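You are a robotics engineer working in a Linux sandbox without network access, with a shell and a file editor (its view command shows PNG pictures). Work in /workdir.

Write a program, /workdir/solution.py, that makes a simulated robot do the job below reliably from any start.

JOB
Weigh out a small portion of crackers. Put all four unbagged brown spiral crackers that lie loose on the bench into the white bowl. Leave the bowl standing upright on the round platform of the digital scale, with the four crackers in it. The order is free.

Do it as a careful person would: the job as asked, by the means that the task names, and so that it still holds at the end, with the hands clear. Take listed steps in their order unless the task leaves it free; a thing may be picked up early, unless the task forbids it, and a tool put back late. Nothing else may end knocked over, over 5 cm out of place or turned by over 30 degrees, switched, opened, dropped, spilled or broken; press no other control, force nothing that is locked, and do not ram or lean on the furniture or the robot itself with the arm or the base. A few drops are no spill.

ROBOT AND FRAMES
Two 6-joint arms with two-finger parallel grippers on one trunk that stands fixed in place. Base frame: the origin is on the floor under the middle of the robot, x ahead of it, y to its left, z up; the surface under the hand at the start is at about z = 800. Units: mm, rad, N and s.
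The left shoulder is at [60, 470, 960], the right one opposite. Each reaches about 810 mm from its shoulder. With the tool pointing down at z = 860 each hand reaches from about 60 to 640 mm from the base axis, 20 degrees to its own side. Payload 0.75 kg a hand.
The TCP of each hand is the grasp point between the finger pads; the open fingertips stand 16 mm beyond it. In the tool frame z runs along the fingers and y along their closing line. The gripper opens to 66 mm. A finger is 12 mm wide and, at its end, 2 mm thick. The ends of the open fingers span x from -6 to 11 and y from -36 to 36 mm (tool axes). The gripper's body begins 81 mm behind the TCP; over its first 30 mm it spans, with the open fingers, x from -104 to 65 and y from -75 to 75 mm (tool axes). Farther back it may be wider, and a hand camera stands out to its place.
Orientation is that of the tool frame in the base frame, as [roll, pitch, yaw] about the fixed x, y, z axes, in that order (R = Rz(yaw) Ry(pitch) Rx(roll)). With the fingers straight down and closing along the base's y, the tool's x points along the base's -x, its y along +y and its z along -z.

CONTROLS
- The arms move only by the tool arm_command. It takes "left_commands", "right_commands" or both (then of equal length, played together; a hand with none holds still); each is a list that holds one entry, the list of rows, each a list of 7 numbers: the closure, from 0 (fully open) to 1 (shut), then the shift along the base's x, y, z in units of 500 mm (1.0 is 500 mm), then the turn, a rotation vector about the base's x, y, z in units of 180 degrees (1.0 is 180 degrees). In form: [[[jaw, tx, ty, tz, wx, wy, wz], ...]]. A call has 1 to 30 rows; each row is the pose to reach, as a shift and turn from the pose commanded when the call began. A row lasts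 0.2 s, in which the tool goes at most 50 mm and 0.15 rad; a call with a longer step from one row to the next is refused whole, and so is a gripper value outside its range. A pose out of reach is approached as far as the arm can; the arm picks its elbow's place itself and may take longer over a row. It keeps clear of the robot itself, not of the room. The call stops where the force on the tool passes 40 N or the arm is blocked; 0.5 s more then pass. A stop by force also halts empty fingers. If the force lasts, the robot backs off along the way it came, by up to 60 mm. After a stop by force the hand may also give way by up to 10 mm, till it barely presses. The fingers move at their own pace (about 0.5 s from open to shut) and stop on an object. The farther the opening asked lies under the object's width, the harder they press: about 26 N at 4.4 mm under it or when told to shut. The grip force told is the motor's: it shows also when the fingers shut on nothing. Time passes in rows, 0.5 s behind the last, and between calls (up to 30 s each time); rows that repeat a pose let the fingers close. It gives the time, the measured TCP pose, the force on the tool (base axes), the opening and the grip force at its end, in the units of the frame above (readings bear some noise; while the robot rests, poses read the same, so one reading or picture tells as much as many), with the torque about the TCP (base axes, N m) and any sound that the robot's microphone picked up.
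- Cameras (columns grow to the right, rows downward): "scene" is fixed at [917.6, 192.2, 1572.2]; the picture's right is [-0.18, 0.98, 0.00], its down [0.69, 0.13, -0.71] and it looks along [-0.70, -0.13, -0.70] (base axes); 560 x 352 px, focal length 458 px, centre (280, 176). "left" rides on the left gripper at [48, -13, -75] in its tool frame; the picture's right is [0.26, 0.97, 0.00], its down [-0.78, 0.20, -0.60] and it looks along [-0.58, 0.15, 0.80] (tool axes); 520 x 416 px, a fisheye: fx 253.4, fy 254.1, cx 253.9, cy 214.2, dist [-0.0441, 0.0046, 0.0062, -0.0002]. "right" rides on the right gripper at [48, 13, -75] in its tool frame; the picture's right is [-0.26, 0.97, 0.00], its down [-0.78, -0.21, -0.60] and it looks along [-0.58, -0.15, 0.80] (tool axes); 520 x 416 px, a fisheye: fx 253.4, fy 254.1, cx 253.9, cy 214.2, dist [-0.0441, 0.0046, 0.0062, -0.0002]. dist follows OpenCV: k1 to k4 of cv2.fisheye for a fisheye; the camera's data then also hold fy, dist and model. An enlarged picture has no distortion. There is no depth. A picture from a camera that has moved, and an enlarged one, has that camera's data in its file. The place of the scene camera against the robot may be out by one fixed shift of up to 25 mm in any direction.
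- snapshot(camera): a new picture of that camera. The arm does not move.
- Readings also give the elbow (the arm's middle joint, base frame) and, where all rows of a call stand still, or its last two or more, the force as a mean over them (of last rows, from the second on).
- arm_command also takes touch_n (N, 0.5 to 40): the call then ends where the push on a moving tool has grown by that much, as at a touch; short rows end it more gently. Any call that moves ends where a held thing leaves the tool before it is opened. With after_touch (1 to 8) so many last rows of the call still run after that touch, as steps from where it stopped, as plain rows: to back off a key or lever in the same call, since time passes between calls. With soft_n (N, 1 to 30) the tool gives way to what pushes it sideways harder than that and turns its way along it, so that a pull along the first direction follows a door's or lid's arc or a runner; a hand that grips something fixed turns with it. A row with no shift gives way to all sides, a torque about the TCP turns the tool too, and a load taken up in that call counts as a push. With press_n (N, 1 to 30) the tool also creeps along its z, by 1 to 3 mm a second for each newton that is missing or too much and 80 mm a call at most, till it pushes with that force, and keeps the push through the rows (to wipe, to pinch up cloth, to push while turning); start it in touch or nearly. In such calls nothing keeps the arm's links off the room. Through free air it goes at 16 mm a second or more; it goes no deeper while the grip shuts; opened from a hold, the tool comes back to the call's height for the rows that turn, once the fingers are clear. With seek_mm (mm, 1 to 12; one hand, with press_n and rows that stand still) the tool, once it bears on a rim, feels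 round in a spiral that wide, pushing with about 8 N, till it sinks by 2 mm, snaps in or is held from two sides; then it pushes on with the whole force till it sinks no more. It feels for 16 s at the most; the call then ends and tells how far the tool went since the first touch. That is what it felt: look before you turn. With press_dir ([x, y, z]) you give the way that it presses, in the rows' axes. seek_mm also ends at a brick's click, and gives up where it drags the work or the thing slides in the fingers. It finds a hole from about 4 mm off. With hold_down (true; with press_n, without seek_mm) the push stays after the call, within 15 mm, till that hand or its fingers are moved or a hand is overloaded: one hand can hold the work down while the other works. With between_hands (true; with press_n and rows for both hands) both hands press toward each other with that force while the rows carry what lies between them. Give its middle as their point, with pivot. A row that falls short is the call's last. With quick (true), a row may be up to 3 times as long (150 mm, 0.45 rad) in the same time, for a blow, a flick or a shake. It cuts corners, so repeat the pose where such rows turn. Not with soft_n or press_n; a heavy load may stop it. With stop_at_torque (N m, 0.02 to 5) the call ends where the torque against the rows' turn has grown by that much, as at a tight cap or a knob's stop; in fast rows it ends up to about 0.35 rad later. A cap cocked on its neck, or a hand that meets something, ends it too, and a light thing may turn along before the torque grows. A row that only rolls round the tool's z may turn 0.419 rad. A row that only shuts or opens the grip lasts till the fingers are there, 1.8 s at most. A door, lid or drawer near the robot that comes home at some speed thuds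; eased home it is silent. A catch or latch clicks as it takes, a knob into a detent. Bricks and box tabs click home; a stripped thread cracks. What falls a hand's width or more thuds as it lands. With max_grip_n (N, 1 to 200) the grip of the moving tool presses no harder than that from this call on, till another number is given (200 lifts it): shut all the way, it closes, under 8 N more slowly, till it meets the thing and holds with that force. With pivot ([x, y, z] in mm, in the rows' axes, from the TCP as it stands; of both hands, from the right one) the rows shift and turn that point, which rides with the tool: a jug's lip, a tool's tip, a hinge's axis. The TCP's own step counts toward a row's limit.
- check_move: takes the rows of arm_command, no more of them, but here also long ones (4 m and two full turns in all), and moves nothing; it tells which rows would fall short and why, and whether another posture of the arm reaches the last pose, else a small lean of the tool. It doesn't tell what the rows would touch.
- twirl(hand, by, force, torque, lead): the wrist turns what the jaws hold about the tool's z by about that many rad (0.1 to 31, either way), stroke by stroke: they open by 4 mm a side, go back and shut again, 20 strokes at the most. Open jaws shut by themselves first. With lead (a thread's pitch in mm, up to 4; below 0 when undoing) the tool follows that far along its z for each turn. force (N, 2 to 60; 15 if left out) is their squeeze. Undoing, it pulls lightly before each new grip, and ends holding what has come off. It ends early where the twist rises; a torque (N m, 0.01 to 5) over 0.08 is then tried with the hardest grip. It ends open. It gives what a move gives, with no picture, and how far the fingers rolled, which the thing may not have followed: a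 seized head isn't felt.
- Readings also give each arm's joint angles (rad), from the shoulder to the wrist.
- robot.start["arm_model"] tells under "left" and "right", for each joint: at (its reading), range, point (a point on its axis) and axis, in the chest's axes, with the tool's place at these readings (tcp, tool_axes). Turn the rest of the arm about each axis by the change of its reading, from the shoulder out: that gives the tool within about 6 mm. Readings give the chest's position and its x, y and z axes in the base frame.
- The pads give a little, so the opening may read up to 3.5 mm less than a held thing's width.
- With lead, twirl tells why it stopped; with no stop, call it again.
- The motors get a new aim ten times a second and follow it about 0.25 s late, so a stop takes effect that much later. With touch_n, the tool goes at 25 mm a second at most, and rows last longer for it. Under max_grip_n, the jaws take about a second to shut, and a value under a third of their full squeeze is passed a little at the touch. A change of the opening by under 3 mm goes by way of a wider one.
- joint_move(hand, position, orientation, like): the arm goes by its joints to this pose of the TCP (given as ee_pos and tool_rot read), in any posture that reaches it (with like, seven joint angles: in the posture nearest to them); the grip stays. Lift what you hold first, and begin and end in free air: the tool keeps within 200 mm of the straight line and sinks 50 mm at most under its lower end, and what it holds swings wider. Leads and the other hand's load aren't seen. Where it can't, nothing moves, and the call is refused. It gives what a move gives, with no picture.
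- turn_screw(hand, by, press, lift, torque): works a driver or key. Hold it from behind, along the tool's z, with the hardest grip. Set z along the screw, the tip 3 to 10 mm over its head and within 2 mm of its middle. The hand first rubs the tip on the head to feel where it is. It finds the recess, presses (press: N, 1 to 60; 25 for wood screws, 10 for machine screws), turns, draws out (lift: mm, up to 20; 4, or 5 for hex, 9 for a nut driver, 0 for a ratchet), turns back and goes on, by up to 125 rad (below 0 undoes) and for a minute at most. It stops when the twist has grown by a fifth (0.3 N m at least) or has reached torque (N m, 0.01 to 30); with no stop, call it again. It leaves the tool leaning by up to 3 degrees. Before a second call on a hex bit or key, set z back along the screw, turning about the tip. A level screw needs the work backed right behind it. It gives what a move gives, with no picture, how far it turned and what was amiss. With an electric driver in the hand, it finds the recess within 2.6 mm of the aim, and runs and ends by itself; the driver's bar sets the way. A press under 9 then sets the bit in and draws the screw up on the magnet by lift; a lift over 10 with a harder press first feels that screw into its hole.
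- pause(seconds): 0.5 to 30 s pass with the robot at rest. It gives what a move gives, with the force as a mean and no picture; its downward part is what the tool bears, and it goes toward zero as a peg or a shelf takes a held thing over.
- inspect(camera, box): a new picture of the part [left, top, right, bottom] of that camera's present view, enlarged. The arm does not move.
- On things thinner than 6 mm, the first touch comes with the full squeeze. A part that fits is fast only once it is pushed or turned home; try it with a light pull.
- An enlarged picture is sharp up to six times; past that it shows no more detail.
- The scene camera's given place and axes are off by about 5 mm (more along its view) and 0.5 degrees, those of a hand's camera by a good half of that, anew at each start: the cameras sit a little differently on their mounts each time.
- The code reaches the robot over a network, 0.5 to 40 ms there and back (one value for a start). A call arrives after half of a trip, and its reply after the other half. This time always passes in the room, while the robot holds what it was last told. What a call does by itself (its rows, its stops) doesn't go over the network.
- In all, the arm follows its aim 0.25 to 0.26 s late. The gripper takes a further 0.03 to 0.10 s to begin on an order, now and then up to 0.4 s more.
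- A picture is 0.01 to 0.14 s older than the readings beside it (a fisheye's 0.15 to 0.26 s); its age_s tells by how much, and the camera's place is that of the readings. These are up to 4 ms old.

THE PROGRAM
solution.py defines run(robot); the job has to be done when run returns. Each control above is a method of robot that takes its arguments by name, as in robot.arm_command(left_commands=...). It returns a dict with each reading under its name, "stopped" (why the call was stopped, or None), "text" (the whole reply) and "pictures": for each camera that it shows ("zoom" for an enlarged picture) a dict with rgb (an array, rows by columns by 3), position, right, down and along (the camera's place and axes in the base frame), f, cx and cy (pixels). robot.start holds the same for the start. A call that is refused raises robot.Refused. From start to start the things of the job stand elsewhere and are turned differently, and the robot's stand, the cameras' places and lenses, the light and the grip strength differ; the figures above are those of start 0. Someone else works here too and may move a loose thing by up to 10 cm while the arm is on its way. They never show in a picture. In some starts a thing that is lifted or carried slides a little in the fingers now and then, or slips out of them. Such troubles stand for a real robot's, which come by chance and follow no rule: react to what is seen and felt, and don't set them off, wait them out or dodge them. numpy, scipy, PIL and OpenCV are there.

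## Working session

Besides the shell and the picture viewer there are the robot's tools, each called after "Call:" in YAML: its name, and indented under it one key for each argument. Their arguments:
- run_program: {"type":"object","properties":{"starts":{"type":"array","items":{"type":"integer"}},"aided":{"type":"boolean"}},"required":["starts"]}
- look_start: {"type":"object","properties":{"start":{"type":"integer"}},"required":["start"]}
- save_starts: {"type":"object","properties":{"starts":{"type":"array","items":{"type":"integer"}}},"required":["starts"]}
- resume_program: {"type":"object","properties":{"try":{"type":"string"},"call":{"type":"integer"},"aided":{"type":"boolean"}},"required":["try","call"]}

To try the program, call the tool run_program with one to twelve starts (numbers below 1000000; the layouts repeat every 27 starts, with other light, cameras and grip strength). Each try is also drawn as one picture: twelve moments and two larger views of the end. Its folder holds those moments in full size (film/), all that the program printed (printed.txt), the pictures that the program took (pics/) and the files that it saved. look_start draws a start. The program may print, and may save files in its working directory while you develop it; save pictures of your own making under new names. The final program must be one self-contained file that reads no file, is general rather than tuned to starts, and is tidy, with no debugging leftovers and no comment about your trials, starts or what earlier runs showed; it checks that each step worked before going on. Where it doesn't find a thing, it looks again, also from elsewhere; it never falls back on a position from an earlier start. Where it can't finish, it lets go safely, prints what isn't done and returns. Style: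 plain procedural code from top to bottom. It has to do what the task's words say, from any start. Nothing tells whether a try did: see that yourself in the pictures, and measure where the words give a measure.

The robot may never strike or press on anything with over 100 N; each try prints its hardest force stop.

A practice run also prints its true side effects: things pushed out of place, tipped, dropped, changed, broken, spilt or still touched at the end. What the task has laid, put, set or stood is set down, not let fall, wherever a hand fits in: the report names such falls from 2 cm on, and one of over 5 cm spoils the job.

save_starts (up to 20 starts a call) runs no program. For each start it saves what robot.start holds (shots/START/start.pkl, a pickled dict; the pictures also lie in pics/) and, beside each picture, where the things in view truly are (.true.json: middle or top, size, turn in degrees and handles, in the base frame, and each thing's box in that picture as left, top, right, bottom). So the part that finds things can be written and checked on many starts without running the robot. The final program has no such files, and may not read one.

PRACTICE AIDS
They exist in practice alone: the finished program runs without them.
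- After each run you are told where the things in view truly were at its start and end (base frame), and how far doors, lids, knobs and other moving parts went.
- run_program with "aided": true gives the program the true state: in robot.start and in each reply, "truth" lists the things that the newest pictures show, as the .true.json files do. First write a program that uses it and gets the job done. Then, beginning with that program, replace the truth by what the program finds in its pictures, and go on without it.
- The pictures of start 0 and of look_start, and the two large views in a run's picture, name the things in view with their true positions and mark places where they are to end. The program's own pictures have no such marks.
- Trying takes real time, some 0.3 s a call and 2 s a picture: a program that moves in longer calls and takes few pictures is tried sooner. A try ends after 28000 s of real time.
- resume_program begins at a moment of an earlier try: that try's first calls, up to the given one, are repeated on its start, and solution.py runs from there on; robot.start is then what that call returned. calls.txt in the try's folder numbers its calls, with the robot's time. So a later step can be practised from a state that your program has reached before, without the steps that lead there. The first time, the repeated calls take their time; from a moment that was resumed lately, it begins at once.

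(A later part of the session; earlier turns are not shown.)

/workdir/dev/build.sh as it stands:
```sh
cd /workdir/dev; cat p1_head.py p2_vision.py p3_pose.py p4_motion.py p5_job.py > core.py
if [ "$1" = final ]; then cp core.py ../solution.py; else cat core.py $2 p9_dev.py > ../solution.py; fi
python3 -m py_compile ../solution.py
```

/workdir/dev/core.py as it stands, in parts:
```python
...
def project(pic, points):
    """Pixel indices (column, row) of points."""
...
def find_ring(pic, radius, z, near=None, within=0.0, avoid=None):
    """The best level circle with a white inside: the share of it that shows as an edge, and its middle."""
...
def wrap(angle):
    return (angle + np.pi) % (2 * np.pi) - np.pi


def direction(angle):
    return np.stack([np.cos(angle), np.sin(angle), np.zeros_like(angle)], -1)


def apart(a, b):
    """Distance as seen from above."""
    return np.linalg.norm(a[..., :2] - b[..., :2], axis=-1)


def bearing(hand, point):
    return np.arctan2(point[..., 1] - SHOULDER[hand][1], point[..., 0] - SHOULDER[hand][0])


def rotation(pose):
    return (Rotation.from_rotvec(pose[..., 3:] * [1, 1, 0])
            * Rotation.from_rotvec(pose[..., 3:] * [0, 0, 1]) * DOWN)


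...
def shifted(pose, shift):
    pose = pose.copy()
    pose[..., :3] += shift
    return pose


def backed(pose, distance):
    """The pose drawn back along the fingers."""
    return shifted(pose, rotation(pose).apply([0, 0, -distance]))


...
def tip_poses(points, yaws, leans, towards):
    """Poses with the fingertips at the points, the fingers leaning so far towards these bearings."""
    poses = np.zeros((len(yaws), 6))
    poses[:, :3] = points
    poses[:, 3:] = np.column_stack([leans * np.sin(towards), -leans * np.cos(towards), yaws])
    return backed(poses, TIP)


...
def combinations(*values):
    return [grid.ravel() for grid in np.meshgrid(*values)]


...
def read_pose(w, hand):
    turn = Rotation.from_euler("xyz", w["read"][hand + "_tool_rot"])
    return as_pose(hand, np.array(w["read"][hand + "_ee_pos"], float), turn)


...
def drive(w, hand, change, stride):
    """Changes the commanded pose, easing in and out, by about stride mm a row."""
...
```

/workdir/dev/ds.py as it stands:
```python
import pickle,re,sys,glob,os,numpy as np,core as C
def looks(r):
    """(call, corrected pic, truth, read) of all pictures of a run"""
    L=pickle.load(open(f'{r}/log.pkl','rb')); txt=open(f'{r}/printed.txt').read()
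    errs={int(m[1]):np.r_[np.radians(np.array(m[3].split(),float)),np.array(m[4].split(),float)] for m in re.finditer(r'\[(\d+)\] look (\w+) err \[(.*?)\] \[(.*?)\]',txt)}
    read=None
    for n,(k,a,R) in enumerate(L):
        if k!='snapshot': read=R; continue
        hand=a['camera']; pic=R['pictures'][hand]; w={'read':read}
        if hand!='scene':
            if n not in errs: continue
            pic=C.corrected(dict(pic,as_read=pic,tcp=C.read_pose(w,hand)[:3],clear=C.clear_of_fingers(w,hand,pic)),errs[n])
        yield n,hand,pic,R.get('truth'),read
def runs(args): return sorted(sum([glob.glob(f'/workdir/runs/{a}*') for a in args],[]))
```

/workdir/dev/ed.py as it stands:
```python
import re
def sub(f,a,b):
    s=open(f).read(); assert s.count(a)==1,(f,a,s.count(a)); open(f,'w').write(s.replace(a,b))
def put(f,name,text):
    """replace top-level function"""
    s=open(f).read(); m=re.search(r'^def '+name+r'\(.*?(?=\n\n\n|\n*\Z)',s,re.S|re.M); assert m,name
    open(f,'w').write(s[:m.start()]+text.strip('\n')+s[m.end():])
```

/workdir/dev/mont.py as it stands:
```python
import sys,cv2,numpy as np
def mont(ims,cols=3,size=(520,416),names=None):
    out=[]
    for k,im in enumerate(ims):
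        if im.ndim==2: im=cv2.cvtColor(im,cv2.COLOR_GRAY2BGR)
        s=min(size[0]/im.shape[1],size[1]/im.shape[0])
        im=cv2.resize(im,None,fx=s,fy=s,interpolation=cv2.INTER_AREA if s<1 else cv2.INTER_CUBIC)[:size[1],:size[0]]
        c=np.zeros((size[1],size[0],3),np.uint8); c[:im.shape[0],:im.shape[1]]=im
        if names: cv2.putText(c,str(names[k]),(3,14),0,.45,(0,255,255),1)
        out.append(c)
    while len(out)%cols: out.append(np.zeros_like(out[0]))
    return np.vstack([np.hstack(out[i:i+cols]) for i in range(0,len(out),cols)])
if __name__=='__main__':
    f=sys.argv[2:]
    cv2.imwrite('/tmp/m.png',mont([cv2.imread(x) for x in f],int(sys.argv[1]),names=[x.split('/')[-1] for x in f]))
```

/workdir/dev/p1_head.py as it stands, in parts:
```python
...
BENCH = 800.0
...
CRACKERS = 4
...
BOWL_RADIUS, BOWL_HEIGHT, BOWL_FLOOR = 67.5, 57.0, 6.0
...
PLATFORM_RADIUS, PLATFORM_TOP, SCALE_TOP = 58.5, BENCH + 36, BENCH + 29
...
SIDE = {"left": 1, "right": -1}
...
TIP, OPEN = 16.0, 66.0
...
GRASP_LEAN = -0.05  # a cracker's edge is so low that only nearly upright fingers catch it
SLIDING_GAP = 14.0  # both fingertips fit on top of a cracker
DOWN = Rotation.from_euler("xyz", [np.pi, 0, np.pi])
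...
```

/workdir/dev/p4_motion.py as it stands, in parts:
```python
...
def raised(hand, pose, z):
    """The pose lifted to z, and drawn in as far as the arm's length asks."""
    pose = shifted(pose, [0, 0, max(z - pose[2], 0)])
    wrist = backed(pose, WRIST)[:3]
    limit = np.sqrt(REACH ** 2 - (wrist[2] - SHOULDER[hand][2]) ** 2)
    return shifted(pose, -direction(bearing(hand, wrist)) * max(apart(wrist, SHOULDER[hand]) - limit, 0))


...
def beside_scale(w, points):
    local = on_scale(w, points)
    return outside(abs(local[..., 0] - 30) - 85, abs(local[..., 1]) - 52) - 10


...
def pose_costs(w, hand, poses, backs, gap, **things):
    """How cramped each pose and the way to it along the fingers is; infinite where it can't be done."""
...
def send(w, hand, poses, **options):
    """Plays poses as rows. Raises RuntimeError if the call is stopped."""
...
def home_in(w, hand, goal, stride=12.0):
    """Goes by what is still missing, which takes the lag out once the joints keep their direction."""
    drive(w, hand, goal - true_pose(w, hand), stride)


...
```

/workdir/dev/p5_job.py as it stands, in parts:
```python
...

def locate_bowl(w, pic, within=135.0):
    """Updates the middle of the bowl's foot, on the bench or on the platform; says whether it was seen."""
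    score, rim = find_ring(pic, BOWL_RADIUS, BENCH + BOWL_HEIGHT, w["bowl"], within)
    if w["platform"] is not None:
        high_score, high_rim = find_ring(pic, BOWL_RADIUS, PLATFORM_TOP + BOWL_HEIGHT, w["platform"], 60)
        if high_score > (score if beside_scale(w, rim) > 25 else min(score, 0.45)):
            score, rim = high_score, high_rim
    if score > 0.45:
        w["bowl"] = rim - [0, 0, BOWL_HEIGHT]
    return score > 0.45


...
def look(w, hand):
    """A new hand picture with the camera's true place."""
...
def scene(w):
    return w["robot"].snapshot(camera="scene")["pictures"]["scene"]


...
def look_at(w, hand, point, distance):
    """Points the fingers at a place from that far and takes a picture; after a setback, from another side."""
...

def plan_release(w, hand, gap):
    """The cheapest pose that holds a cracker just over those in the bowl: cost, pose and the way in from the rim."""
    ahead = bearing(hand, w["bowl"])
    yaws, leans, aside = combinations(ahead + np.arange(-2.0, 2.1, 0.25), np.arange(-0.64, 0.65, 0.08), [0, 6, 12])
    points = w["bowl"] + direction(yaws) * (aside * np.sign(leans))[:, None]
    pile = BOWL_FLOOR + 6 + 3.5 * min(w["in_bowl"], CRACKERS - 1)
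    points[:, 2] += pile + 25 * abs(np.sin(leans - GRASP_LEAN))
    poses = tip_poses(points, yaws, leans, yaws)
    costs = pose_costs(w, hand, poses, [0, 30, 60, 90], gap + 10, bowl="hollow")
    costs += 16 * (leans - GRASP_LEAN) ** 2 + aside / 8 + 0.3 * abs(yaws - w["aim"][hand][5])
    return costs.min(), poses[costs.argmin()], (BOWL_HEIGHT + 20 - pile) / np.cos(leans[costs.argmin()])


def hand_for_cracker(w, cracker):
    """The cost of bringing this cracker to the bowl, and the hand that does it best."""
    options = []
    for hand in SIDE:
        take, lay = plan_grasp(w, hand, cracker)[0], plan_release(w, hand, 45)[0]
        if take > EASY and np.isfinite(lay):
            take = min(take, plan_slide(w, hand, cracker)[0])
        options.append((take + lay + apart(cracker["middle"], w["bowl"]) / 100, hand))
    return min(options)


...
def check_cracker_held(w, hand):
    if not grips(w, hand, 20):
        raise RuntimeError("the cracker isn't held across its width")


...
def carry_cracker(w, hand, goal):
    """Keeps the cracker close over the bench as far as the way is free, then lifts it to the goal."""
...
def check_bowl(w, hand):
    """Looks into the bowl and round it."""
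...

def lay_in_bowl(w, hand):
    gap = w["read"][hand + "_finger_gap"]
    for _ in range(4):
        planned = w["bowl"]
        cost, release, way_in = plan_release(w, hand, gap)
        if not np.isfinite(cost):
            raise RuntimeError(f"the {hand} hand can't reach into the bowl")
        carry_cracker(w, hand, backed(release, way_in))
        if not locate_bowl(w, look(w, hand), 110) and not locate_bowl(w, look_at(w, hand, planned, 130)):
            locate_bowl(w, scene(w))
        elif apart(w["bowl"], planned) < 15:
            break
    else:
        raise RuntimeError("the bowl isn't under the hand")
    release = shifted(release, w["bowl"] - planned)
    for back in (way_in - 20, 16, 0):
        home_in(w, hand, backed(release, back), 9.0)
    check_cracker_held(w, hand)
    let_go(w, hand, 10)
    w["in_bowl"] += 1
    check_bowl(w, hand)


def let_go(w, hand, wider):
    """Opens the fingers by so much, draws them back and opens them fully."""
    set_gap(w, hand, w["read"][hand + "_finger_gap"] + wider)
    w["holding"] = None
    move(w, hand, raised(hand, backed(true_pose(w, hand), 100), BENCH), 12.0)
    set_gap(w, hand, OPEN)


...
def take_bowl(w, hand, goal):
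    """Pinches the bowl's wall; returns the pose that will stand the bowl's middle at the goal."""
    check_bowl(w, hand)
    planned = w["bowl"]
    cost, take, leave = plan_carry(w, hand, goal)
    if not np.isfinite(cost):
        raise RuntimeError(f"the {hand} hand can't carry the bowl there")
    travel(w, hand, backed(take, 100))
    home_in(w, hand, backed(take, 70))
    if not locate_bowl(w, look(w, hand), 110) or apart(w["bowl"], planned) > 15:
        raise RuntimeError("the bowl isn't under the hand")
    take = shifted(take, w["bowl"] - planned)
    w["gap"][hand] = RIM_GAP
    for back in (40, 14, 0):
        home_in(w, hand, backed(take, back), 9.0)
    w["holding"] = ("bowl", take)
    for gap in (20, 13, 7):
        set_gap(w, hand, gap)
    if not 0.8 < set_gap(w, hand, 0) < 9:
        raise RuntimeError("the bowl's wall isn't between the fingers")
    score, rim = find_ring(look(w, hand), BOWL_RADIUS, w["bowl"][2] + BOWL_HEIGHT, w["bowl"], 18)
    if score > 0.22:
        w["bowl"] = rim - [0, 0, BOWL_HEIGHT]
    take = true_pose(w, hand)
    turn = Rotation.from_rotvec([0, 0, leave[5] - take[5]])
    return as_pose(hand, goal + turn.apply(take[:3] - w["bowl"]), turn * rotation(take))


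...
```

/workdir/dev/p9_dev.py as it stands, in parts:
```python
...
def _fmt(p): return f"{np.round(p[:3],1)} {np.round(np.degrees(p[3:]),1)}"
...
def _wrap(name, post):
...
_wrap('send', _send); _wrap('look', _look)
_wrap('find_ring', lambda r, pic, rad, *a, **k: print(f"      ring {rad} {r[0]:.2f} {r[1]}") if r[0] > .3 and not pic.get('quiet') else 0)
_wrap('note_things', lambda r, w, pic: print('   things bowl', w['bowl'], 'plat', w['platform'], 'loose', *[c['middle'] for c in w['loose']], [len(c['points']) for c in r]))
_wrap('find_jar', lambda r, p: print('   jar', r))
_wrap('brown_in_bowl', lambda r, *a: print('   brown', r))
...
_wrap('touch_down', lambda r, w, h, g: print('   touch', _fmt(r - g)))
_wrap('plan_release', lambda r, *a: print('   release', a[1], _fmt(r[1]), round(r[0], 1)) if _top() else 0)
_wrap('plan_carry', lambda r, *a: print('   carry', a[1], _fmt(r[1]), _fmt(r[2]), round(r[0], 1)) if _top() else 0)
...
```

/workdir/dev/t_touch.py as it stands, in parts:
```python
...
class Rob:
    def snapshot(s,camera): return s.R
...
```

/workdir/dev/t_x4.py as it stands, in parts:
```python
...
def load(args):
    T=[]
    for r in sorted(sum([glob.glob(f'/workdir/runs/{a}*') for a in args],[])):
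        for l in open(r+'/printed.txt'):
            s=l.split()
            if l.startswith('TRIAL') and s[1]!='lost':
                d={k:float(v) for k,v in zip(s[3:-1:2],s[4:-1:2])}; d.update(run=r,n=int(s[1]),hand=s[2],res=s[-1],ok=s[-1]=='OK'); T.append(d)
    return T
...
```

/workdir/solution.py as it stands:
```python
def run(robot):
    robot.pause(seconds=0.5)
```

```bash
cd /workdir/dev; cat > x8.py <<'E'


def run(robot):
    w = {"robot": robot, "read": robot.start, "gap": {hand: OPEN for hand in SIDE}, "active": "left", "views": [], "looks": 0}
    w["aim"] = {hand: read_pose(w, hand) for hand in SIDE}
    hand = min(SIDE, key=lambda h: robot.start[h + "_finger_gap"]); w["gap"][hand] = 0
    try:
        for k in range(16):
            robot.snapshot(camera=hand)
            drive(w, hand, np.array([0, 0, 30.0 * (-1) ** k, 0, 0, 0]), 18.0)
    except RuntimeError as e:
        print(e)
    robot.snapshot(camera=hand)
E
sh build.sh dev x8.py; cat > t_x8.py <<'E'
import sys,pickle,numpy as np,cv2,core as C
from ds import runs
from mont import mont
np.set_printoptions(suppress=True,precision=2,linewidth=200)
ims=[]
for r in runs(sys.argv[1:]):
    L=pickle.load(open(r+'/log.pkl','rb')); ref=None; print(r); read=L[0][2]; cr=[]
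    for k,a,R in L:
        if k!='snapshot': read=R; continue
        h=a['camera']; p=R['pictures'][h]; pose=C.read_pose({'read':read},h)
        u,v=C.project(p,pose[:3]+C.rotation(pose).apply([4.5,0,12])).astype(int)
        g=cv2.cvtColor(p['rgb'],cv2.COLOR_RGB2GRAY).astype(np.float32)
        if ref is None: ref=g[v-25:v+25,u-28:u+28]; M=np.array([[1,0,u-28],[0,1,v-25]],np.float32); c0=M@[28,25,1]
        try: cc,M=cv2.findTransformECC(ref,g,M,cv2.MOTION_AFFINE)
        except Exception: cc=0
        print(read['time_s'],read[h+'_finger_gap'],read[h+'_finger_force'],round(cc,2),M@[28,25,1]-c0,M[:,:2].ravel(),[(t['centre'][2]-read[h+'_ee_pos'][2]).__round__(1) for t in R['truth'] if t['name']=='spiral cracker' and C.apart(np.array(t['centre']),pose)<30])
        cr.append(cv2.resize(p['rgb'][v-80:v+80,u-100:u+100,::-1],None,fx=2,fy=2))
    ims+=[cr[0],cr[len(cr)//2],cr[-2]]
cv2.imwrite('/tmp/m.png',mont(ims,3))
E
```

```text
(no output)
```

Call:
resume_program:
  try: "021_start4"
  call: 190
  aided: true

```text
start 4: the program ran to its end; ended at 268 s after 33 calls; force stops 0; side effects: loose cracker is still touched; picture: runs/023_start4/film.png
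truly, at the start (base frame, mm): spiral cracker middle [467.0, -99.0, 802.0], turned -127.0 degrees; weighing bowl middle [332.0, -54.0, 828.0], turned 95.0 degrees; spiral cracker middle [314.0, -245.0, 803.0], turned -104.0 degrees; spiral cracker middle [385.0, -175.0, 803.0], turned -173.0 degrees; spiral cracker middle [454.0, 416.0, 803.0], turned 52.0 degrees; round scale platform middle [480.0, 170.0, 831.0], turned -90.0 degrees; tare key middle [380.0, 128.0, 826.0], slid to -0.0 (shut 0.0, open 2.0); power key middle [380.0, 151.0, 826.0], slid to -0.0 (shut 0.0, open 2.0); bucket lid middle [472.0, -472.0, 981.0], turned -90.0 degrees; see-through lid middle [563.0, -291.0, 806.0], turned -42.0 degrees; digital scale middle [450.0, 170.0, 814.0], turned -90.0 degrees; round flowered jar middle [469.0, -468.0, 886.0], turned 110.0 degrees; zip bag bundle middle [697.0, -109.0, 806.0], turned -91.0 degrees; zip bag middle [713.0, -111.0, 813.0]; zip bag middle [719.0, -112.0, 813.0]; zip bag middle [722.0, -106.0, 812.0]
truly, at the end (base frame, mm): spiral cracker middle [477.0, 166.0, 847.0], turned -131.0 degrees; weighing bowl middle [480.0, 169.0, 864.0], turned 95.0 degrees; spiral cracker middle [480.0, 163.0, 852.0], turned -98.0 degrees; spiral cracker middle [477.0, 167.0, 842.0], turned -142.0 degrees; spiral cracker middle [462.0, 417.0, 840.0], turned 53.0 degrees; round scale platform middle [480.0, 169.0, 831.0], turned -90.0 degrees; cheese stick bag middle [602.0, 434.0, 813.0], turned 132.0 degrees; bucket lid middle [472.0, -472.0, 981.0], turned -90.0 degrees; digital scale middle [450.0, 170.0, 814.0], turned -90.0 degrees; label bowl middle [673.0, 243.0, 822.0], turned -90.0 degrees; cracker bag middle [769.0, 351.0, 821.0], turned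 -96.0 degrees; cracker bag middle [777.0, 454.0, 819.0], turned -101.0 degrees; round flowered jar middle [469.0, -468.0, 886.0], turned 110.0 degrees; cracker bag middle [807.0, 390.0, 861.0], turned -99.0 degrees; macaroni snack bag middle [785.0, 585.0, 815.0], turned -92.0 degrees; tape dispenser middle [723.0, 144.0, 822.0], turned -86.0 degrees
truly, parts that move: tare key slides from 0 (shut) to 2 (open) mm: -0 at the start, -0 to -0 on the way, -0 at the end; power key slides from 0 (shut) to 2 (open) mm: -0 at the start, -0 to -0 on the way, -0 at the end; tape roll turns from 0 (shut) to 360 (open) degrees: 0 at the start, 0 to 0 on the way, 0 at the end
```

Call:
resume_program:
  try: "021_start0"
  call: 252
  aided: true

```text
start 0: the program ran to its end; ended at 345 s after 5 calls; force stops 0; side effects: spiral cracker was let fall 4 cm into its place; picture: runs/024_start0/film.png
truly, at the start (base frame, mm): spiral cracker middle [474.0, -95.0, 802.0], turned -157.0 degrees; weighing bowl middle [335.0, 4.0, 828.0], turned 20.0 degrees; spiral cracker middle [287.0, -144.0, 803.0], turned 173.0 degrees; spiral cracker middle [334.0, -285.0, 803.0], turned -28.0 degrees; spiral cracker middle [412.0, 405.0, 803.0], turned -31.0 degrees; round scale platform middle [480.0, 170.0, 831.0], turned -90.0 degrees; power key middle [380.0, 151.0, 826.0], slid to -0.0 (shut 0.0, open 2.0); tare key middle [380.0, 128.0, 826.0], slid to -0.0 (shut 0.0, open 2.0); digital scale middle [450.0, 170.0, 814.0], turned -90.0 degrees; label bowl middle [672.0, 243.0, 822.0], turned -90.0 degrees; snack label middle [676.0, 241.0, 810.0], turned -112.0 degrees; see-through lid middle [563.0, -291.0, 806.0], turned -42.0 degrees
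truly, at the end (base frame, mm): spiral cracker middle [485.0, 161.0, 847.0], turned -106.0 degrees; weighing bowl middle [485.0, 166.0, 864.0], turned 25.0 degrees; spiral cracker middle [477.0, 160.0, 852.0], turned 54.0 degrees; spiral cracker middle [386.0, 409.0, 803.0], turned 66.0 degrees; round scale platform middle [480.0, 169.0, 831.0], turned -90.0 degrees; cheese stick bag middle [601.0, 434.0, 813.0], turned 132.0 degrees; digital scale middle [450.0, 170.0, 814.0], turned -90.0 degrees; bucket lid middle [472.0, -472.0, 981.0], turned -90.0 degrees; label bowl middle [672.0, 243.0, 822.0], turned -90.0 degrees; round flowered jar middle [469.0, -468.0, 886.0], turned 110.0 degrees; cracker bag middle [769.0, 351.0, 821.0], turned -96.0 degrees; cracker bag middle [777.0, 454.0, 819.0], turned -101.0 degrees; cracker bag middle [807.0, 390.0, 861.0], turned -99.0 degrees; macaroni snack bag middle [785.0, 586.0, 815.0], turned -92.0 degrees; cracker bag middle [842.0, 270.0, 862.0], turned -81.0 degrees; see-through lid middle [563.0, -291.0, 806.0], turned -42.0 degrees
truly, parts that move: power key slides from 0 (shut) to 2 (open) mm: -0 at the start, -0 to -0 on the way, -0 at the end; tare key slides from 0 (shut) to 2 (open) mm: -0 at the start, -0 to -0 on the way, -0 at the end
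```

```bash
cd /workdir/dev; python3 t_x8.py 023 024
```

```text
/workdir/runs/023_start4
250.4 42.4 2.5 1.0 [ 0.01 -0.03] [ 1.   -0.    0.    0.99] [-14.9]
251.5 42.4 2.6 1.0 [0.01 0.02] [ 1.   -0.    0.    0.99] [-14.6]
252.7 42.4 2.3 1.0 [0.02 0.01] [ 1.   -0.    0.    0.99] [-14.2]
253.8 42.4 2.7 1.0 [0.01 0.06] [ 1.   -0.    0.    0.99] [-14.5]
254.9 42.4 2.4 1.0 [-0.   -0.09] [1.   0.   0.   0.99] [-14.4]
256.1 42.4 2.4 1.0 [0.01 0.06] [ 1.   -0.    0.    0.99] [-15.2]
257.2 42.4 2.5 1.0 [-0.01 -0.02] [ 1.   -0.    0.    0.99] [-14.8]
258.3 42.4 2.4 1.0 [0.01 0.04] [ 1.   -0.    0.01  0.99] [-14.2]
259.4 42.4 3.0 1.0 [-0.   -0.03] [1.   0.   0.   0.99] [-14.5]
260.6 42.4 2.5 1.0 [ 0.02 -0.02] [ 1.   -0.    0.    0.99] [-14.2]
261.7 42.4 2.0 1.0 [-0.   -0.02] [ 1.   -0.    0.    0.99] [-15.1]
262.8 42.4 2.4 1.0 [0.01 0.07] [ 1.   -0.    0.01  0.99] [-15.0]
264.0 42.4 1.9 1.0 [0.01 0.01] [ 1.   -0.    0.    0.99] [-14.8]
265.1 42.4 2.3 1.0 [-0.   -0.04] [1.   0.   0.   0.99] [-14.5]
266.2 42.4 3.0 1.0 [ 0.01 -0.02] [ 1.   -0.    0.    0.99] [-14.9]
267.4 42.4 2.7 1.0 [-0.   -0.02] [1.   0.   0.   0.99] [-15.0]
268.5 42.4 2.6 1.0 [-0.02 -0.04] [1.   0.   0.   0.99] [-14.4]
/workdir/runs/024_start0
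342.9 41.6 4.8 1.0 [0.01 0.02] [ 1.   -0.    0.    0.99] [-13.5]
344.1 41.6 4.7 1.0 [0.02 0.03] [ 1.   -0.    0.    0.99] [-12.8]
345.2 31.2 0.1 0 [0.02 0.03] [ 1.   -0.    0.    0.99] [-49.3]
```

```bash
cd /workdir/dev; sed -i 's/^    try:/    set_gap(w, hand, 0, 12)\n    try:/; s/np.array(\[0, 0, 30.0 \* (-1) \*\* k, 0, 0, 0\])/np.array([-70.0, 0, 15, 0, 0, 0]) * (-1) ** k/' x8.py; sh build.sh dev x8.py
```

```text
(no output)
```

Call:
resume_program:
  try: "021_start0"
  call: 252
  aided: true

```text
start 0: the program ran to its end; ended at 345 s after 4 calls; force stops 0; side effects: spiral cracker was let fall 2 cm into its place; picture: runs/025_start0/film.png
truly, at the start (base frame, mm): spiral cracker middle [474.0, -95.0, 802.0], turned -157.0 degrees; weighing bowl middle [335.0, 4.0, 828.0], turned 20.0 degrees; spiral cracker middle [287.0, -144.0, 803.0], turned 173.0 degrees; spiral cracker middle [334.0, -285.0, 803.0], turned -28.0 degrees; spiral cracker middle [412.0, 405.0, 803.0], turned -31.0 degrees; round scale platform middle [480.0, 170.0, 831.0], turned -90.0 degrees; power key middle [380.0, 151.0, 826.0], slid to -0.0 (shut 0.0, open 2.0); tare key middle [380.0, 128.0, 826.0], slid to -0.0 (shut 0.0, open 2.0); digital scale middle [450.0, 170.0, 814.0], turned -90.0 degrees; label bowl middle [672.0, 243.0, 822.0], turned -90.0 degrees; snack label middle [676.0, 241.0, 810.0], turned -112.0 degrees; see-through lid middle [563.0, -291.0, 806.0], turned -42.0 degrees
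truly, at the end (base frame, mm): spiral cracker middle [485.0, 161.0, 847.0], turned -106.0 degrees; weighing bowl middle [485.0, 166.0, 864.0], turned 25.0 degrees; spiral cracker middle [477.0, 160.0, 852.0], turned 54.0 degrees; spiral cracker middle [363.0, 410.0, 803.0], turned 10.0 degrees; round scale platform middle [480.0, 169.0, 831.0], turned -90.0 degrees; cheese stick bag middle [601.0, 434.0, 813.0], turned 132.0 degrees; digital scale middle [450.0, 170.0, 814.0], turned -90.0 degrees; bucket lid middle [472.0, -472.0, 981.0], turned -90.0 degrees; round flowered jar middle [469.0, -468.0, 886.0], turned 110.0 degrees; label bowl middle [672.0, 243.0, 822.0], turned -90.0 degrees; cracker bag middle [769.0, 351.0, 821.0], turned -96.0 degrees; cracker bag middle [777.0, 454.0, 819.0], turned -101.0 degrees; cracker bag middle [807.0, 390.0, 861.0], turned -99.0 degrees; see-through lid middle [563.0, -291.0, 806.0], turned -42.0 degrees; macaroni snack bag middle [785.0, 586.0, 815.0], turned -92.0 degrees
truly, parts that move: power key slides from 0 (shut) to 2 (open) mm: -0 at the start, -0 to -0 on the way, -0 at the end; tare key slides from 0 (shut) to 2 (open) mm: -0 at the start, -0 to -0 on the way, -0 at the end
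```

Call:
resume_program:
  try: "021_start4"
  call: 190
  aided: true

```text
start 4: the program ran to its end; ended at 261 s after 14 calls; force stops 0; side effects: spiral cracker was let fall 3 cm into its place; picture: runs/026_start4/film.png
truly, at the start (base frame, mm): spiral cracker middle [467.0, -99.0, 802.0], turned -127.0 degrees; weighing bowl middle [332.0, -54.0, 828.0], turned 95.0 degrees; spiral cracker middle [314.0, -245.0, 803.0], turned -104.0 degrees; spiral cracker middle [385.0, -175.0, 803.0], turned -173.0 degrees; spiral cracker middle [454.0, 416.0, 803.0], turned 52.0 degrees; round scale platform middle [480.0, 170.0, 831.0], turned -90.0 degrees; tare key middle [380.0, 128.0, 826.0], slid to -0.0 (shut 0.0, open 2.0); power key middle [380.0, 151.0, 826.0], slid to -0.0 (shut 0.0, open 2.0); bucket lid middle [472.0, -472.0, 981.0], turned -90.0 degrees; see-through lid middle [563.0, -291.0, 806.0], turned -42.0 degrees; digital scale middle [450.0, 170.0, 814.0], turned -90.0 degrees; round flowered jar middle [469.0, -468.0, 886.0], turned 110.0 degrees; zip bag bundle middle [697.0, -109.0, 806.0], turned -91.0 degrees; zip bag middle [713.0, -111.0, 813.0]; zip bag middle [719.0, -112.0, 813.0]; zip bag middle [722.0, -106.0, 812.0]
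truly, at the end (base frame, mm): spiral cracker middle [477.0, 166.0, 847.0], turned -131.0 degrees; weighing bowl middle [480.0, 169.0, 864.0], turned 95.0 degrees; spiral cracker middle [480.0, 163.0, 852.0], turned -98.0 degrees; spiral cracker middle [477.0, 167.0, 842.0], turned -142.0 degrees; spiral cracker middle [409.0, 358.0, 803.0], turned -158.0 degrees; round scale platform middle [480.0, 169.0, 831.0], turned -90.0 degrees; cheese stick bag middle [602.0, 434.0, 813.0], turned 132.0 degrees; digital scale middle [450.0, 170.0, 814.0], turned -90.0 degrees; bucket lid middle [472.0, -472.0, 981.0], turned -90.0 degrees; label bowl middle [673.0, 243.0, 822.0], turned -90.0 degrees; round flowered jar middle [469.0, -468.0, 886.0], turned 110.0 degrees; cracker bag middle [769.0, 351.0, 821.0], turned -96.0 degrees; cracker bag middle [777.0, 454.0, 819.0], turned -101.0 degrees; cracker bag middle [807.0, 390.0, 861.0], turned -99.0 degrees; macaroni snack bag middle [785.0, 585.0, 815.0], turned -92.0 degrees; tape dispenser middle [723.0, 144.0, 822.0], turned -86.0 degrees
truly, parts that move: tare key slides from 0 (shut) to 2 (open) mm: -0 at the start, -0 to -0 on the way, -0 at the end; power key slides from 0 (shut) to 2 (open) mm: -0 at the start, -0 to -0 on the way, -0 at the end
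```

```bash
cd /workdir/dev; python3 t_x8.py 025 026
```

```text
/workdir/runs/025_start0
344.0 41.1 13.1 1.0 [0.01 0.02] [ 1.   -0.    0.    0.99] [-13.6]
345.4 22.2 0.0 0.37 [17.75  9.13] [0.64 0.14 0.28 0.63] [-47.7]
/workdir/runs/026_start4
251.5 41.9 9.9 1.0 [ 0.01 -0.04] [1.   0.   0.   0.99] [-14.7]
253.1 41.9 9.7 1.0 [-0.02 -0.09] [1.   0.   0.   0.99] [-15.0]
254.6 41.9 10.0 1.0 [0.05 0.03] [ 1.   -0.    0.    0.99] [-14.1]
256.1 41.9 9.7 1.0 [-0.05 -0.18] [ 1.    0.   -0.    0.99] [-14.7]
257.6 41.9 9.7 1.0 [0.05 0.03] [ 1.   -0.    0.    0.99] [-15.0]
259.2 41.9 9.8 1.0 [-0.05 -0.13] [ 1.    0.   -0.    0.99] [-14.0]
260.6 30.2 0.0 0 [ 5.3  -1.26] [ 1.72  0.6  -0.46  0.56] []
```

View /tmp/m.png

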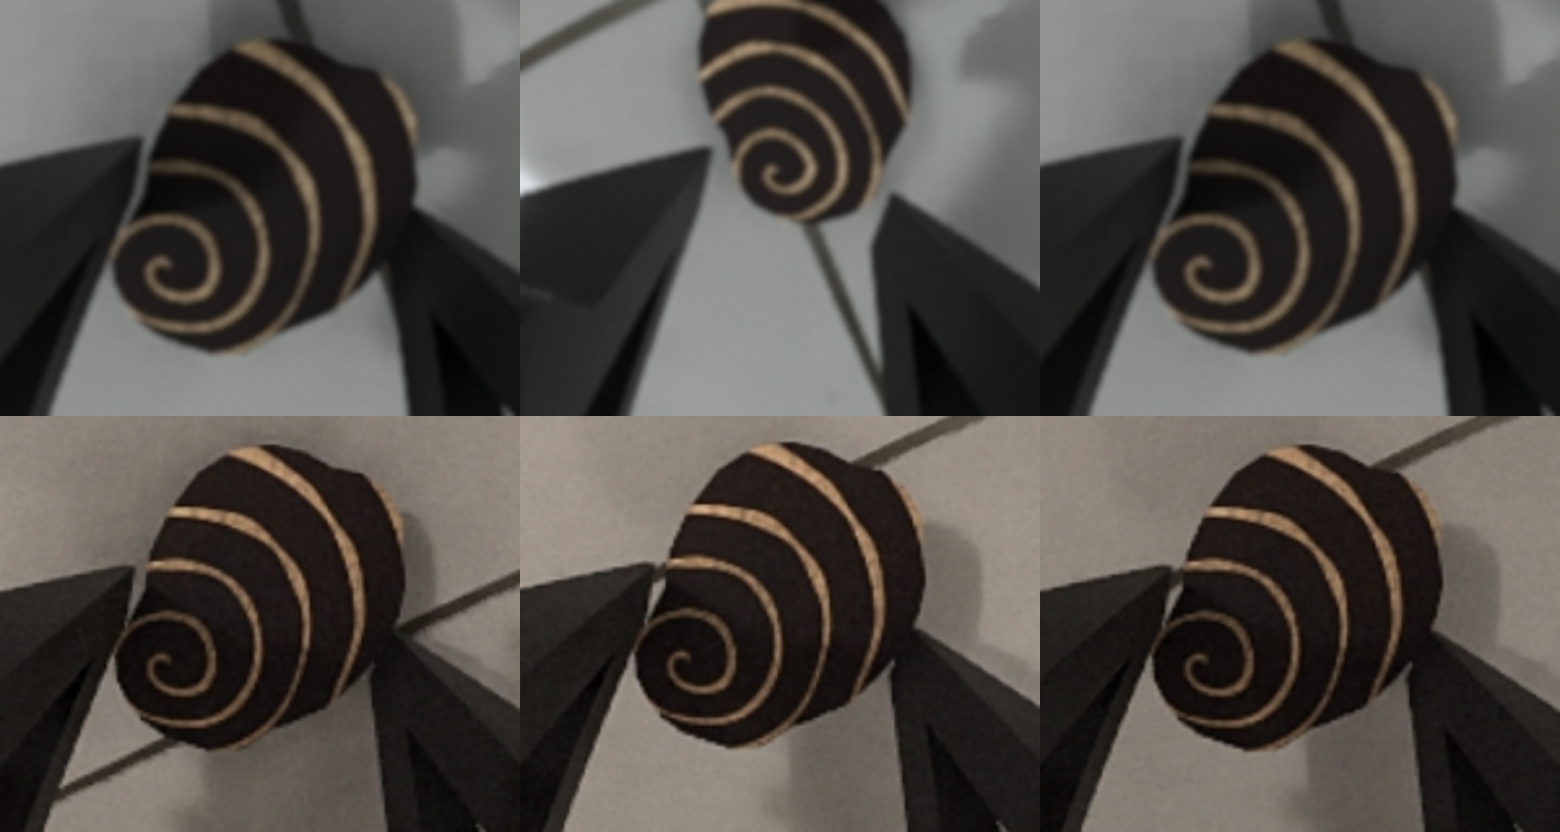

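```bash
cd /workdir/dev; cat > t_see.py <<'E'
from ds import *
import cv2
np.set_printoptions(suppress=True,precision=2,linewidth=200)
for n,hand,pic,T,read in looks('/workdir/runs/021_start8'):
    if not 20<read[hand+'_finger_gap']<42: continue
    pic=pic['as_read']|{'clear':pic['clear']}; pose=C.read_pose({'read':read},hand); R=C.rotation(pose)
    clear=pic['clear'].copy(); a=np.linspace(0,2*np.pi,120,endpoint=False)
    cv2.fillConvexPoly(clear,C.project(pic,pose[:3]+R.apply(np.c_[4.5+28*np.cos(a),20*np.sin(a),13+0*a])).astype(np.int32),0)
    for r,h in ((0,25),(75,12),(85,12),(100,12),(110,-35),(110,-70)):
        out=[]
        for phi in np.radians(np.arange(-180,180,30)):
            P=np.c_[-(r*np.cos(phi)+67.5*np.cos(a)),r*np.sin(phi)+67.5*np.sin(a),16+h+0*a]
            px=C.project(pic,pose[:3]+R.apply(P)).astype(np.float32)
            ok=cv2.remap(clear,px[None],None,cv2.INTER_NEAREST)[0]>0
            ok&=np.hypot(P[:,0]-48,P[:,1])<3*(P[:,2]+75)
            out.append(ok.mean())
        print(hand,r,h,np.array(out))
E
python3 t_see.py | sed -n '1,6p;19,24p'; grep -h -A3 'lay_in_bowl' ../runs/021*/printed.txt | grep release | cut -c1-90 | head -50
```

```text
   release right [338.1   1.7 828.7] [-1.3  4.4 16.6] 0.3
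   release right [336.2   2.6 832.7] [-0.   0.  31.1] 0.2
   release right [336.2   2.6 832.7] [-0.   0.  59.7] 0.1
   release right [326.8 -54.8 835.7] [-4.6  0.3 85.9] 0.4
   release right [327.8 -55.5 835.7] [-2.2  4.  28.6] 0.3
   release left [484.5 166.9 875.2] [  1.7   4.3 -21.2] 0.1
   release right [440.9   7.9 833. ] [ 7.2 -5.7 51.4] 1.8
   release right [442.5   6.4 836.5] [ 7.1 -5.7 51.2] 2.1
   release right [444.7  11.9 841.7] [12.5 -5.7 65.7] 2.5
   release left [531.1 166.6 877.7] [-0.3 -4.6 -4.1] 0.8
   release right [362.7 -57.  828.7] [-4.5  0.6 82.3] 0.1
   release right [ 326.1 -122.7  832.2] [-1.9  4.2 24. ] 0.2
   release right [ 329.9 -119.4  835.7] [-4.5  0.7 81. ] 0.4
   release left [489.4 164.7 875.2] [  3.5   3.  -49.7] 0.1
   release right [313.7 -96.4 828.7] [-2.1  4.1 27.3] 0.2
   release right [316.9 -99.3 832.2] [-2.1  4.1 26.7] 0.1
   release right [316.6 -99.6 835.7] [-2.1  4.1 26.7] 0.2
   release left [436.9 114.3 875.2] [  1.2   4.4 -14.8] 0.3
   release right [255.2 -54.  828.7] [-3.5  2.9 50.6] 0.1
   release right [254.8 -52.8 832.2] [-2.7  3.7 36.4] 0.2
   release right [253.2 -50.9 835.7] [-4.6 -0.3 93.8] 0.2
   release left [444.9 108.4 875.2] [  3.1   3.3 -43.2] 0.0
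   release right [339.6 -28.2 828.7] [-2.2  4.  29.1] 0.2
   release right [340.8 -28.4 832.2] [-2.2  4.  29. ] 0.4
   release right [340.3 -26.3 835.7] [-3.9  2.4 57.7] 0.0
   release left [478.  117.7 875.7] [  0.    0.  -68.8] 0.1
   release right [325.9  -3.8 828.7] [-2.4  3.9 31.7] 0.5
   release right [328.7  -1.7 832.2] [-2.4  3.9 31.6] 0.4
   release right [327.6   0.3 835.7] [-4.   2.3 60.4] 0.1
   release left [491.1 158.6 875.7] [  0.    0.  -50.2] 0.1
   release right [337.2 -59.3 828.7] [-2.1  4.1 27.4] 0.4
   release right [340.  -52.3 832.2] [-3.1  3.4 41.9] 0.1
   release right [337.4 -54.8 835.7] [-4.3  1.5 70.5] 0.1
   release left [484.5 172.2 875.2] [ 0.5  4.6 -6.5] 0.5
   release right [368.8  -7.5 829.2] [-0.   0.  84.9] 0.3
   release right [374.   -7.8 832.7] [-0.   0.  84.5] 0.1
   release right [371.4  -7.5 836.2] [-0.   0.  84.7] 0.2
   release left [486.6 164.3 875.2] [ 0.6  4.5 -7. ] 0.3
   release right [339.  -29.8 828.7] [-2.2  4.  29.1] 0.2
   release right [342.7 -30.5 832.2] [-2.2  4.  28.7] 0.2
   release right [340.9 -28.3 835.7] [-4.6  0.3 86.1] 0.2
   release left [474.3 118.4 875.7] [  0.    0.  -54.6] 0.1Traceback (most recent call last):
  File "/workdir/dev/t_see.py", line 5, in <module>
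    if not 20<read[hand+'_finger_gap']<42: continue
              ~~~~^^^^^^^^^^^^^^^^^^^^
KeyError: 'scene_finger_gap'
```

```bash
cd /workdir/dev; sed -i "s/    if not 20</    if hand=='scene' or not 20</" t_see.py; python3 t_see.py | sed -n '1,6p;19,24p'
```

```text
right 0 25 [0.68 0.68 0.68 0.68 0.68 0.68 0.68 0.68 0.68 0.68 0.68 0.68]
right 75 12 [0.41 0.36 0.35 0.55 0.53 0.1  0.06 0.38 0.5  0.27 0.21 0.33]
right 85 12 [0.38 0.41 0.35 0.54 0.53 0.09 0.04 0.25 0.48 0.26 0.21 0.38]
right 100 12 [0.38 0.43 0.42 0.53 0.53 0.21 0.1  0.27 0.37 0.24 0.28 0.38]
right 110 -35 [0.24 0.28 0.18 0.11 0.17 0.05 0.09 0.02 0.05 0.07 0.11 0.23]
right 110 -70 [0.12 0.16 0.03 0.02 0.   0.   0.   0.   0.   0.01 0.03 0.07]
left 0 25 [0.69 0.69 0.69 0.69 0.69 0.69 0.69 0.69 0.69 0.69 0.69 0.69]
left 75 12 [0.41 0.34 0.23 0.28 0.5  0.4  0.07 0.16 0.54 0.56 0.35 0.35]
left 85 12 [0.38 0.38 0.22 0.27 0.49 0.27 0.07 0.13 0.54 0.56 0.36 0.41]
left 100 12 [0.39 0.38 0.28 0.24 0.37 0.28 0.11 0.28 0.53 0.53 0.42 0.43]
left 110 -35 [0.24 0.25 0.12 0.07 0.05 0.03 0.11 0.06 0.19 0.11 0.18 0.28]
left 110 -70 [0.12 0.07 0.03 0.   0.   0.   0.   0.   0.   0.02 0.03 0.15]
```

```bash
cd /workdir/dev; python3 - <<'E'
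from ed import *
F='p5_job.py'
sub('p1_head.py','SLIDING_GAP = 14.0','BESIDE_FINGERS = 1.1  # at this bearing from a hand\'s yaw its camera sees past the fingers\nSLIDING_GAP = 14.0')
put('p4_motion.py','drive','''
def drive(w, hand, changes, stride):
    """Changes the commanded pose, by way of one change or several, easing in and out, by about stride mm a row."""
    changes = np.vstack([np.zeros(6), changes])
    lengths = np.cumsum([0] + [max(np.linalg.norm(step[:3]) / stride, (np.linalg.norm(step[3:5]) + abs(step[5])) / 0.1)
                               for step in np.diff(changes, axis=0)])
    count = int(np.ceil(max(lengths[-1], 1)))
    share = np.arange(1, count + 1) / count
    share = np.r_[share - 0.4 * np.sin(2 * np.pi * share) / (2 * np.pi), 1]
    poses = w["aim"][hand] + np.column_stack([np.interp(share * lengths[-1], lengths, part) for part in changes.T])
    for first in range(0, len(poses), 20):
        send(w, hand, poses[first:first + 20])
''')
put(F,'locate_bowl','''
def locate_bowl(w, pic, within=135.0, least=0.45):
    """Updates the middle of the bowl's foot, on the bench or on the platform; says whether it was seen."""
    score, rim = find_ring(pic, BOWL_RADIUS, BENCH + BOWL_HEIGHT, w["bowl"], within)
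    if w["platform"] is not None:
        high_score, high_rim = find_ring(pic, BOWL_RADIUS, PLATFORM_TOP + BOWL_HEIGHT, w["platform"], 60)
        if high_score > (score if beside_scale(w, rim) > 25 else min(score, 0.45)):
            score, rim = high_score, high_rim
    if score > 0.45:
        w["bowl"] = rim - [0, 0, BOWL_HEIGHT]
    return score > 0.45


def confirm_bowl(w, pic):
    """Whether a close view of part of the rim shows the bowl about where it was; refines its place."""
    score, rim = find_ring(pic, BOWL_RADIUS, w["bowl"][2] + BOWL_HEIGHT, w["bowl"], 20)
    if score > 0.25:
        w["bowl"] = rim - [0, 0, BOWL_HEIGHT]
    return score > 0.25
'''.replace(', least=0.45',''))
sub(F,'''    score, rim = find_ring(look(w, hand), BOWL_RADIUS, w["bowl"][2] + BOWL_HEIGHT, w["bowl"], 18)
    if score > 0.22:
        w["bowl"] = rim - [0, 0, BOWL_HEIGHT]
''','''    confirm_bowl(w, look(w, hand))
''')
put(F,'plan_release','''
def plan_release(w, hand, start, gap):
    """The cheapest way for a cracker from start into the bowl, low over the rim: its cost, and the poses
    outside the rim, inside it and just over the pile."""
    yaws, leans, aside = combinations(bearing(hand, w["bowl"]) + np.arange(-2.0, 2.1, 0.25),
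                                      np.arange(-0.64, 0.65, 0.08), [0, 6, 12])
    slant = wrap(np.arctan2(w["bowl"][1] - start[1], w["bowl"][0] - start[0]) - yaws)
    inwards = direction(yaws + np.copysign(BESIDE_FINGERS, slant))
    foot = w["bowl"] + np.outer(25 * abs(np.sin(leans - GRASP_LEAN)), [0, 0, 1])
    pile = BOWL_FLOOR + 6 + 3.5 * min(w["in_bowl"], CRACKERS - 1)
    offsets = [[0, 0, BOWL_HEIGHT + 12] - (BOWL_RADIUS + 12) * inwards, [0, 0, BOWL_HEIGHT + 6] - 30 * inwards,
               [0, 0, pile] + direction(yaws) * (aside * np.sign(leans))[:, None]]
    ways = np.array([tip_poses(foot + offset, yaws, leans, yaws) for offset in offsets])
    costs = pose_costs(w, hand, ways[-1], [0, 30, 60, 90], gap + 10, bowl="hollow")
    costs += 16 * (leans - GRASP_LEAN) ** 2 + aside / 8 + 0.6 * abs(abs(slant) - BESIDE_FINGERS)
    return costs.min(), ways[:, costs.argmin()]
''')
sub(F,'plan_release(w, hand, 45)[0]','plan_release(w, hand, cracker["middle"], 45)[0]')
put(F,'lay_in_bowl','''
def lay_in_bowl(w, hand):
    gap = w["read"][hand + "_finger_gap"]
    for _ in range(4):
        planned = w["bowl"]
        cost, way = plan_release(w, hand, w["holding"][1], gap)
        if not np.isfinite(cost):
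            raise RuntimeError(f"the {hand} hand can't reach into the bowl")
        carry_cracker(w, hand, raised(hand, way[0], BENCH))
        if not confirm_bowl(w, look(w, hand)) and not locate_bowl(w, look_at(w, hand, planned, 130)):
            locate_bowl(w, scene(w))
        elif apart(w["bowl"], planned) < 15:
            break
    else:
        raise RuntimeError("the bowl isn't under the hand")
    _, inside, release = shifted(way, w["bowl"] - planned)
    home_in(w, hand, np.array([inside, backed(release, 12)]), 26.0)
    home_in(w, hand, release, 9.0)
    check_cracker_held(w, hand)
    let_go(w, hand, 10)
    w["in_bowl"] += 1
    check_bowl(w, hand)
''')
sub('p9_dev.py',"print('   release', a[1], _fmt(r[1]),","print('   release', a[1], *map(_fmt, r[1]),")
sub('p9_dev.py',"_wrap('find_jar'","_wrap('confirm_bowl', lambda r, w, p: print('   confirm', r, w['bowl']))\n_wrap('find_jar'")
sub('p9_dev.py',"if r[0] > .3 and","if (r[0] > .3 or a[-1] == 20) and")
E
sh build.sh; python3 t_plan.py | tail -27 | sed -E 's/\[[^]]*\]//g' | cut -c1-110 | head -8
```

```text
0 bowl  l1.2 |  r2.9/linf   r5.9/l13.3 S   r3.8/linf   l4.4/l2.8 2.8s
1 bowl  l1.1 |  r7.9/linf   r5.4/l17.6   r5.5/linf   l6.4/l4.3 1.9s
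2 bowl  l1.2 |  r5.3/linf   r3.8/l24.9   r3.6/linf   l4.1/l2.3 3.0s
3 bowl  r1.1 |  r2.9/r11.4   r6.1/r15.6 S   r7.1/r15.9   l17.5/l6.6 2.7s
4 bowl  l1.2 |  r1.8/linf   r2.4/linf   r5.1/linf S   l7.9/l3.6 2.8s
5 bowl  l1.1 |  r2.0/linf   r3.1/linf   r6.8/linf S   l7.8/l6.6 2.3s
6 bowl  l1.1 |  r9.5/l9.9 S   r7.0/l11.1 S   r6.5/linf S   l4.6/l3.1 3.2s
7 bowl  l1.1 |  r5.6/r24.0 S   r3.2/r22.2   r2.8/r22.3   l8.6/l6.1 2.2s
```

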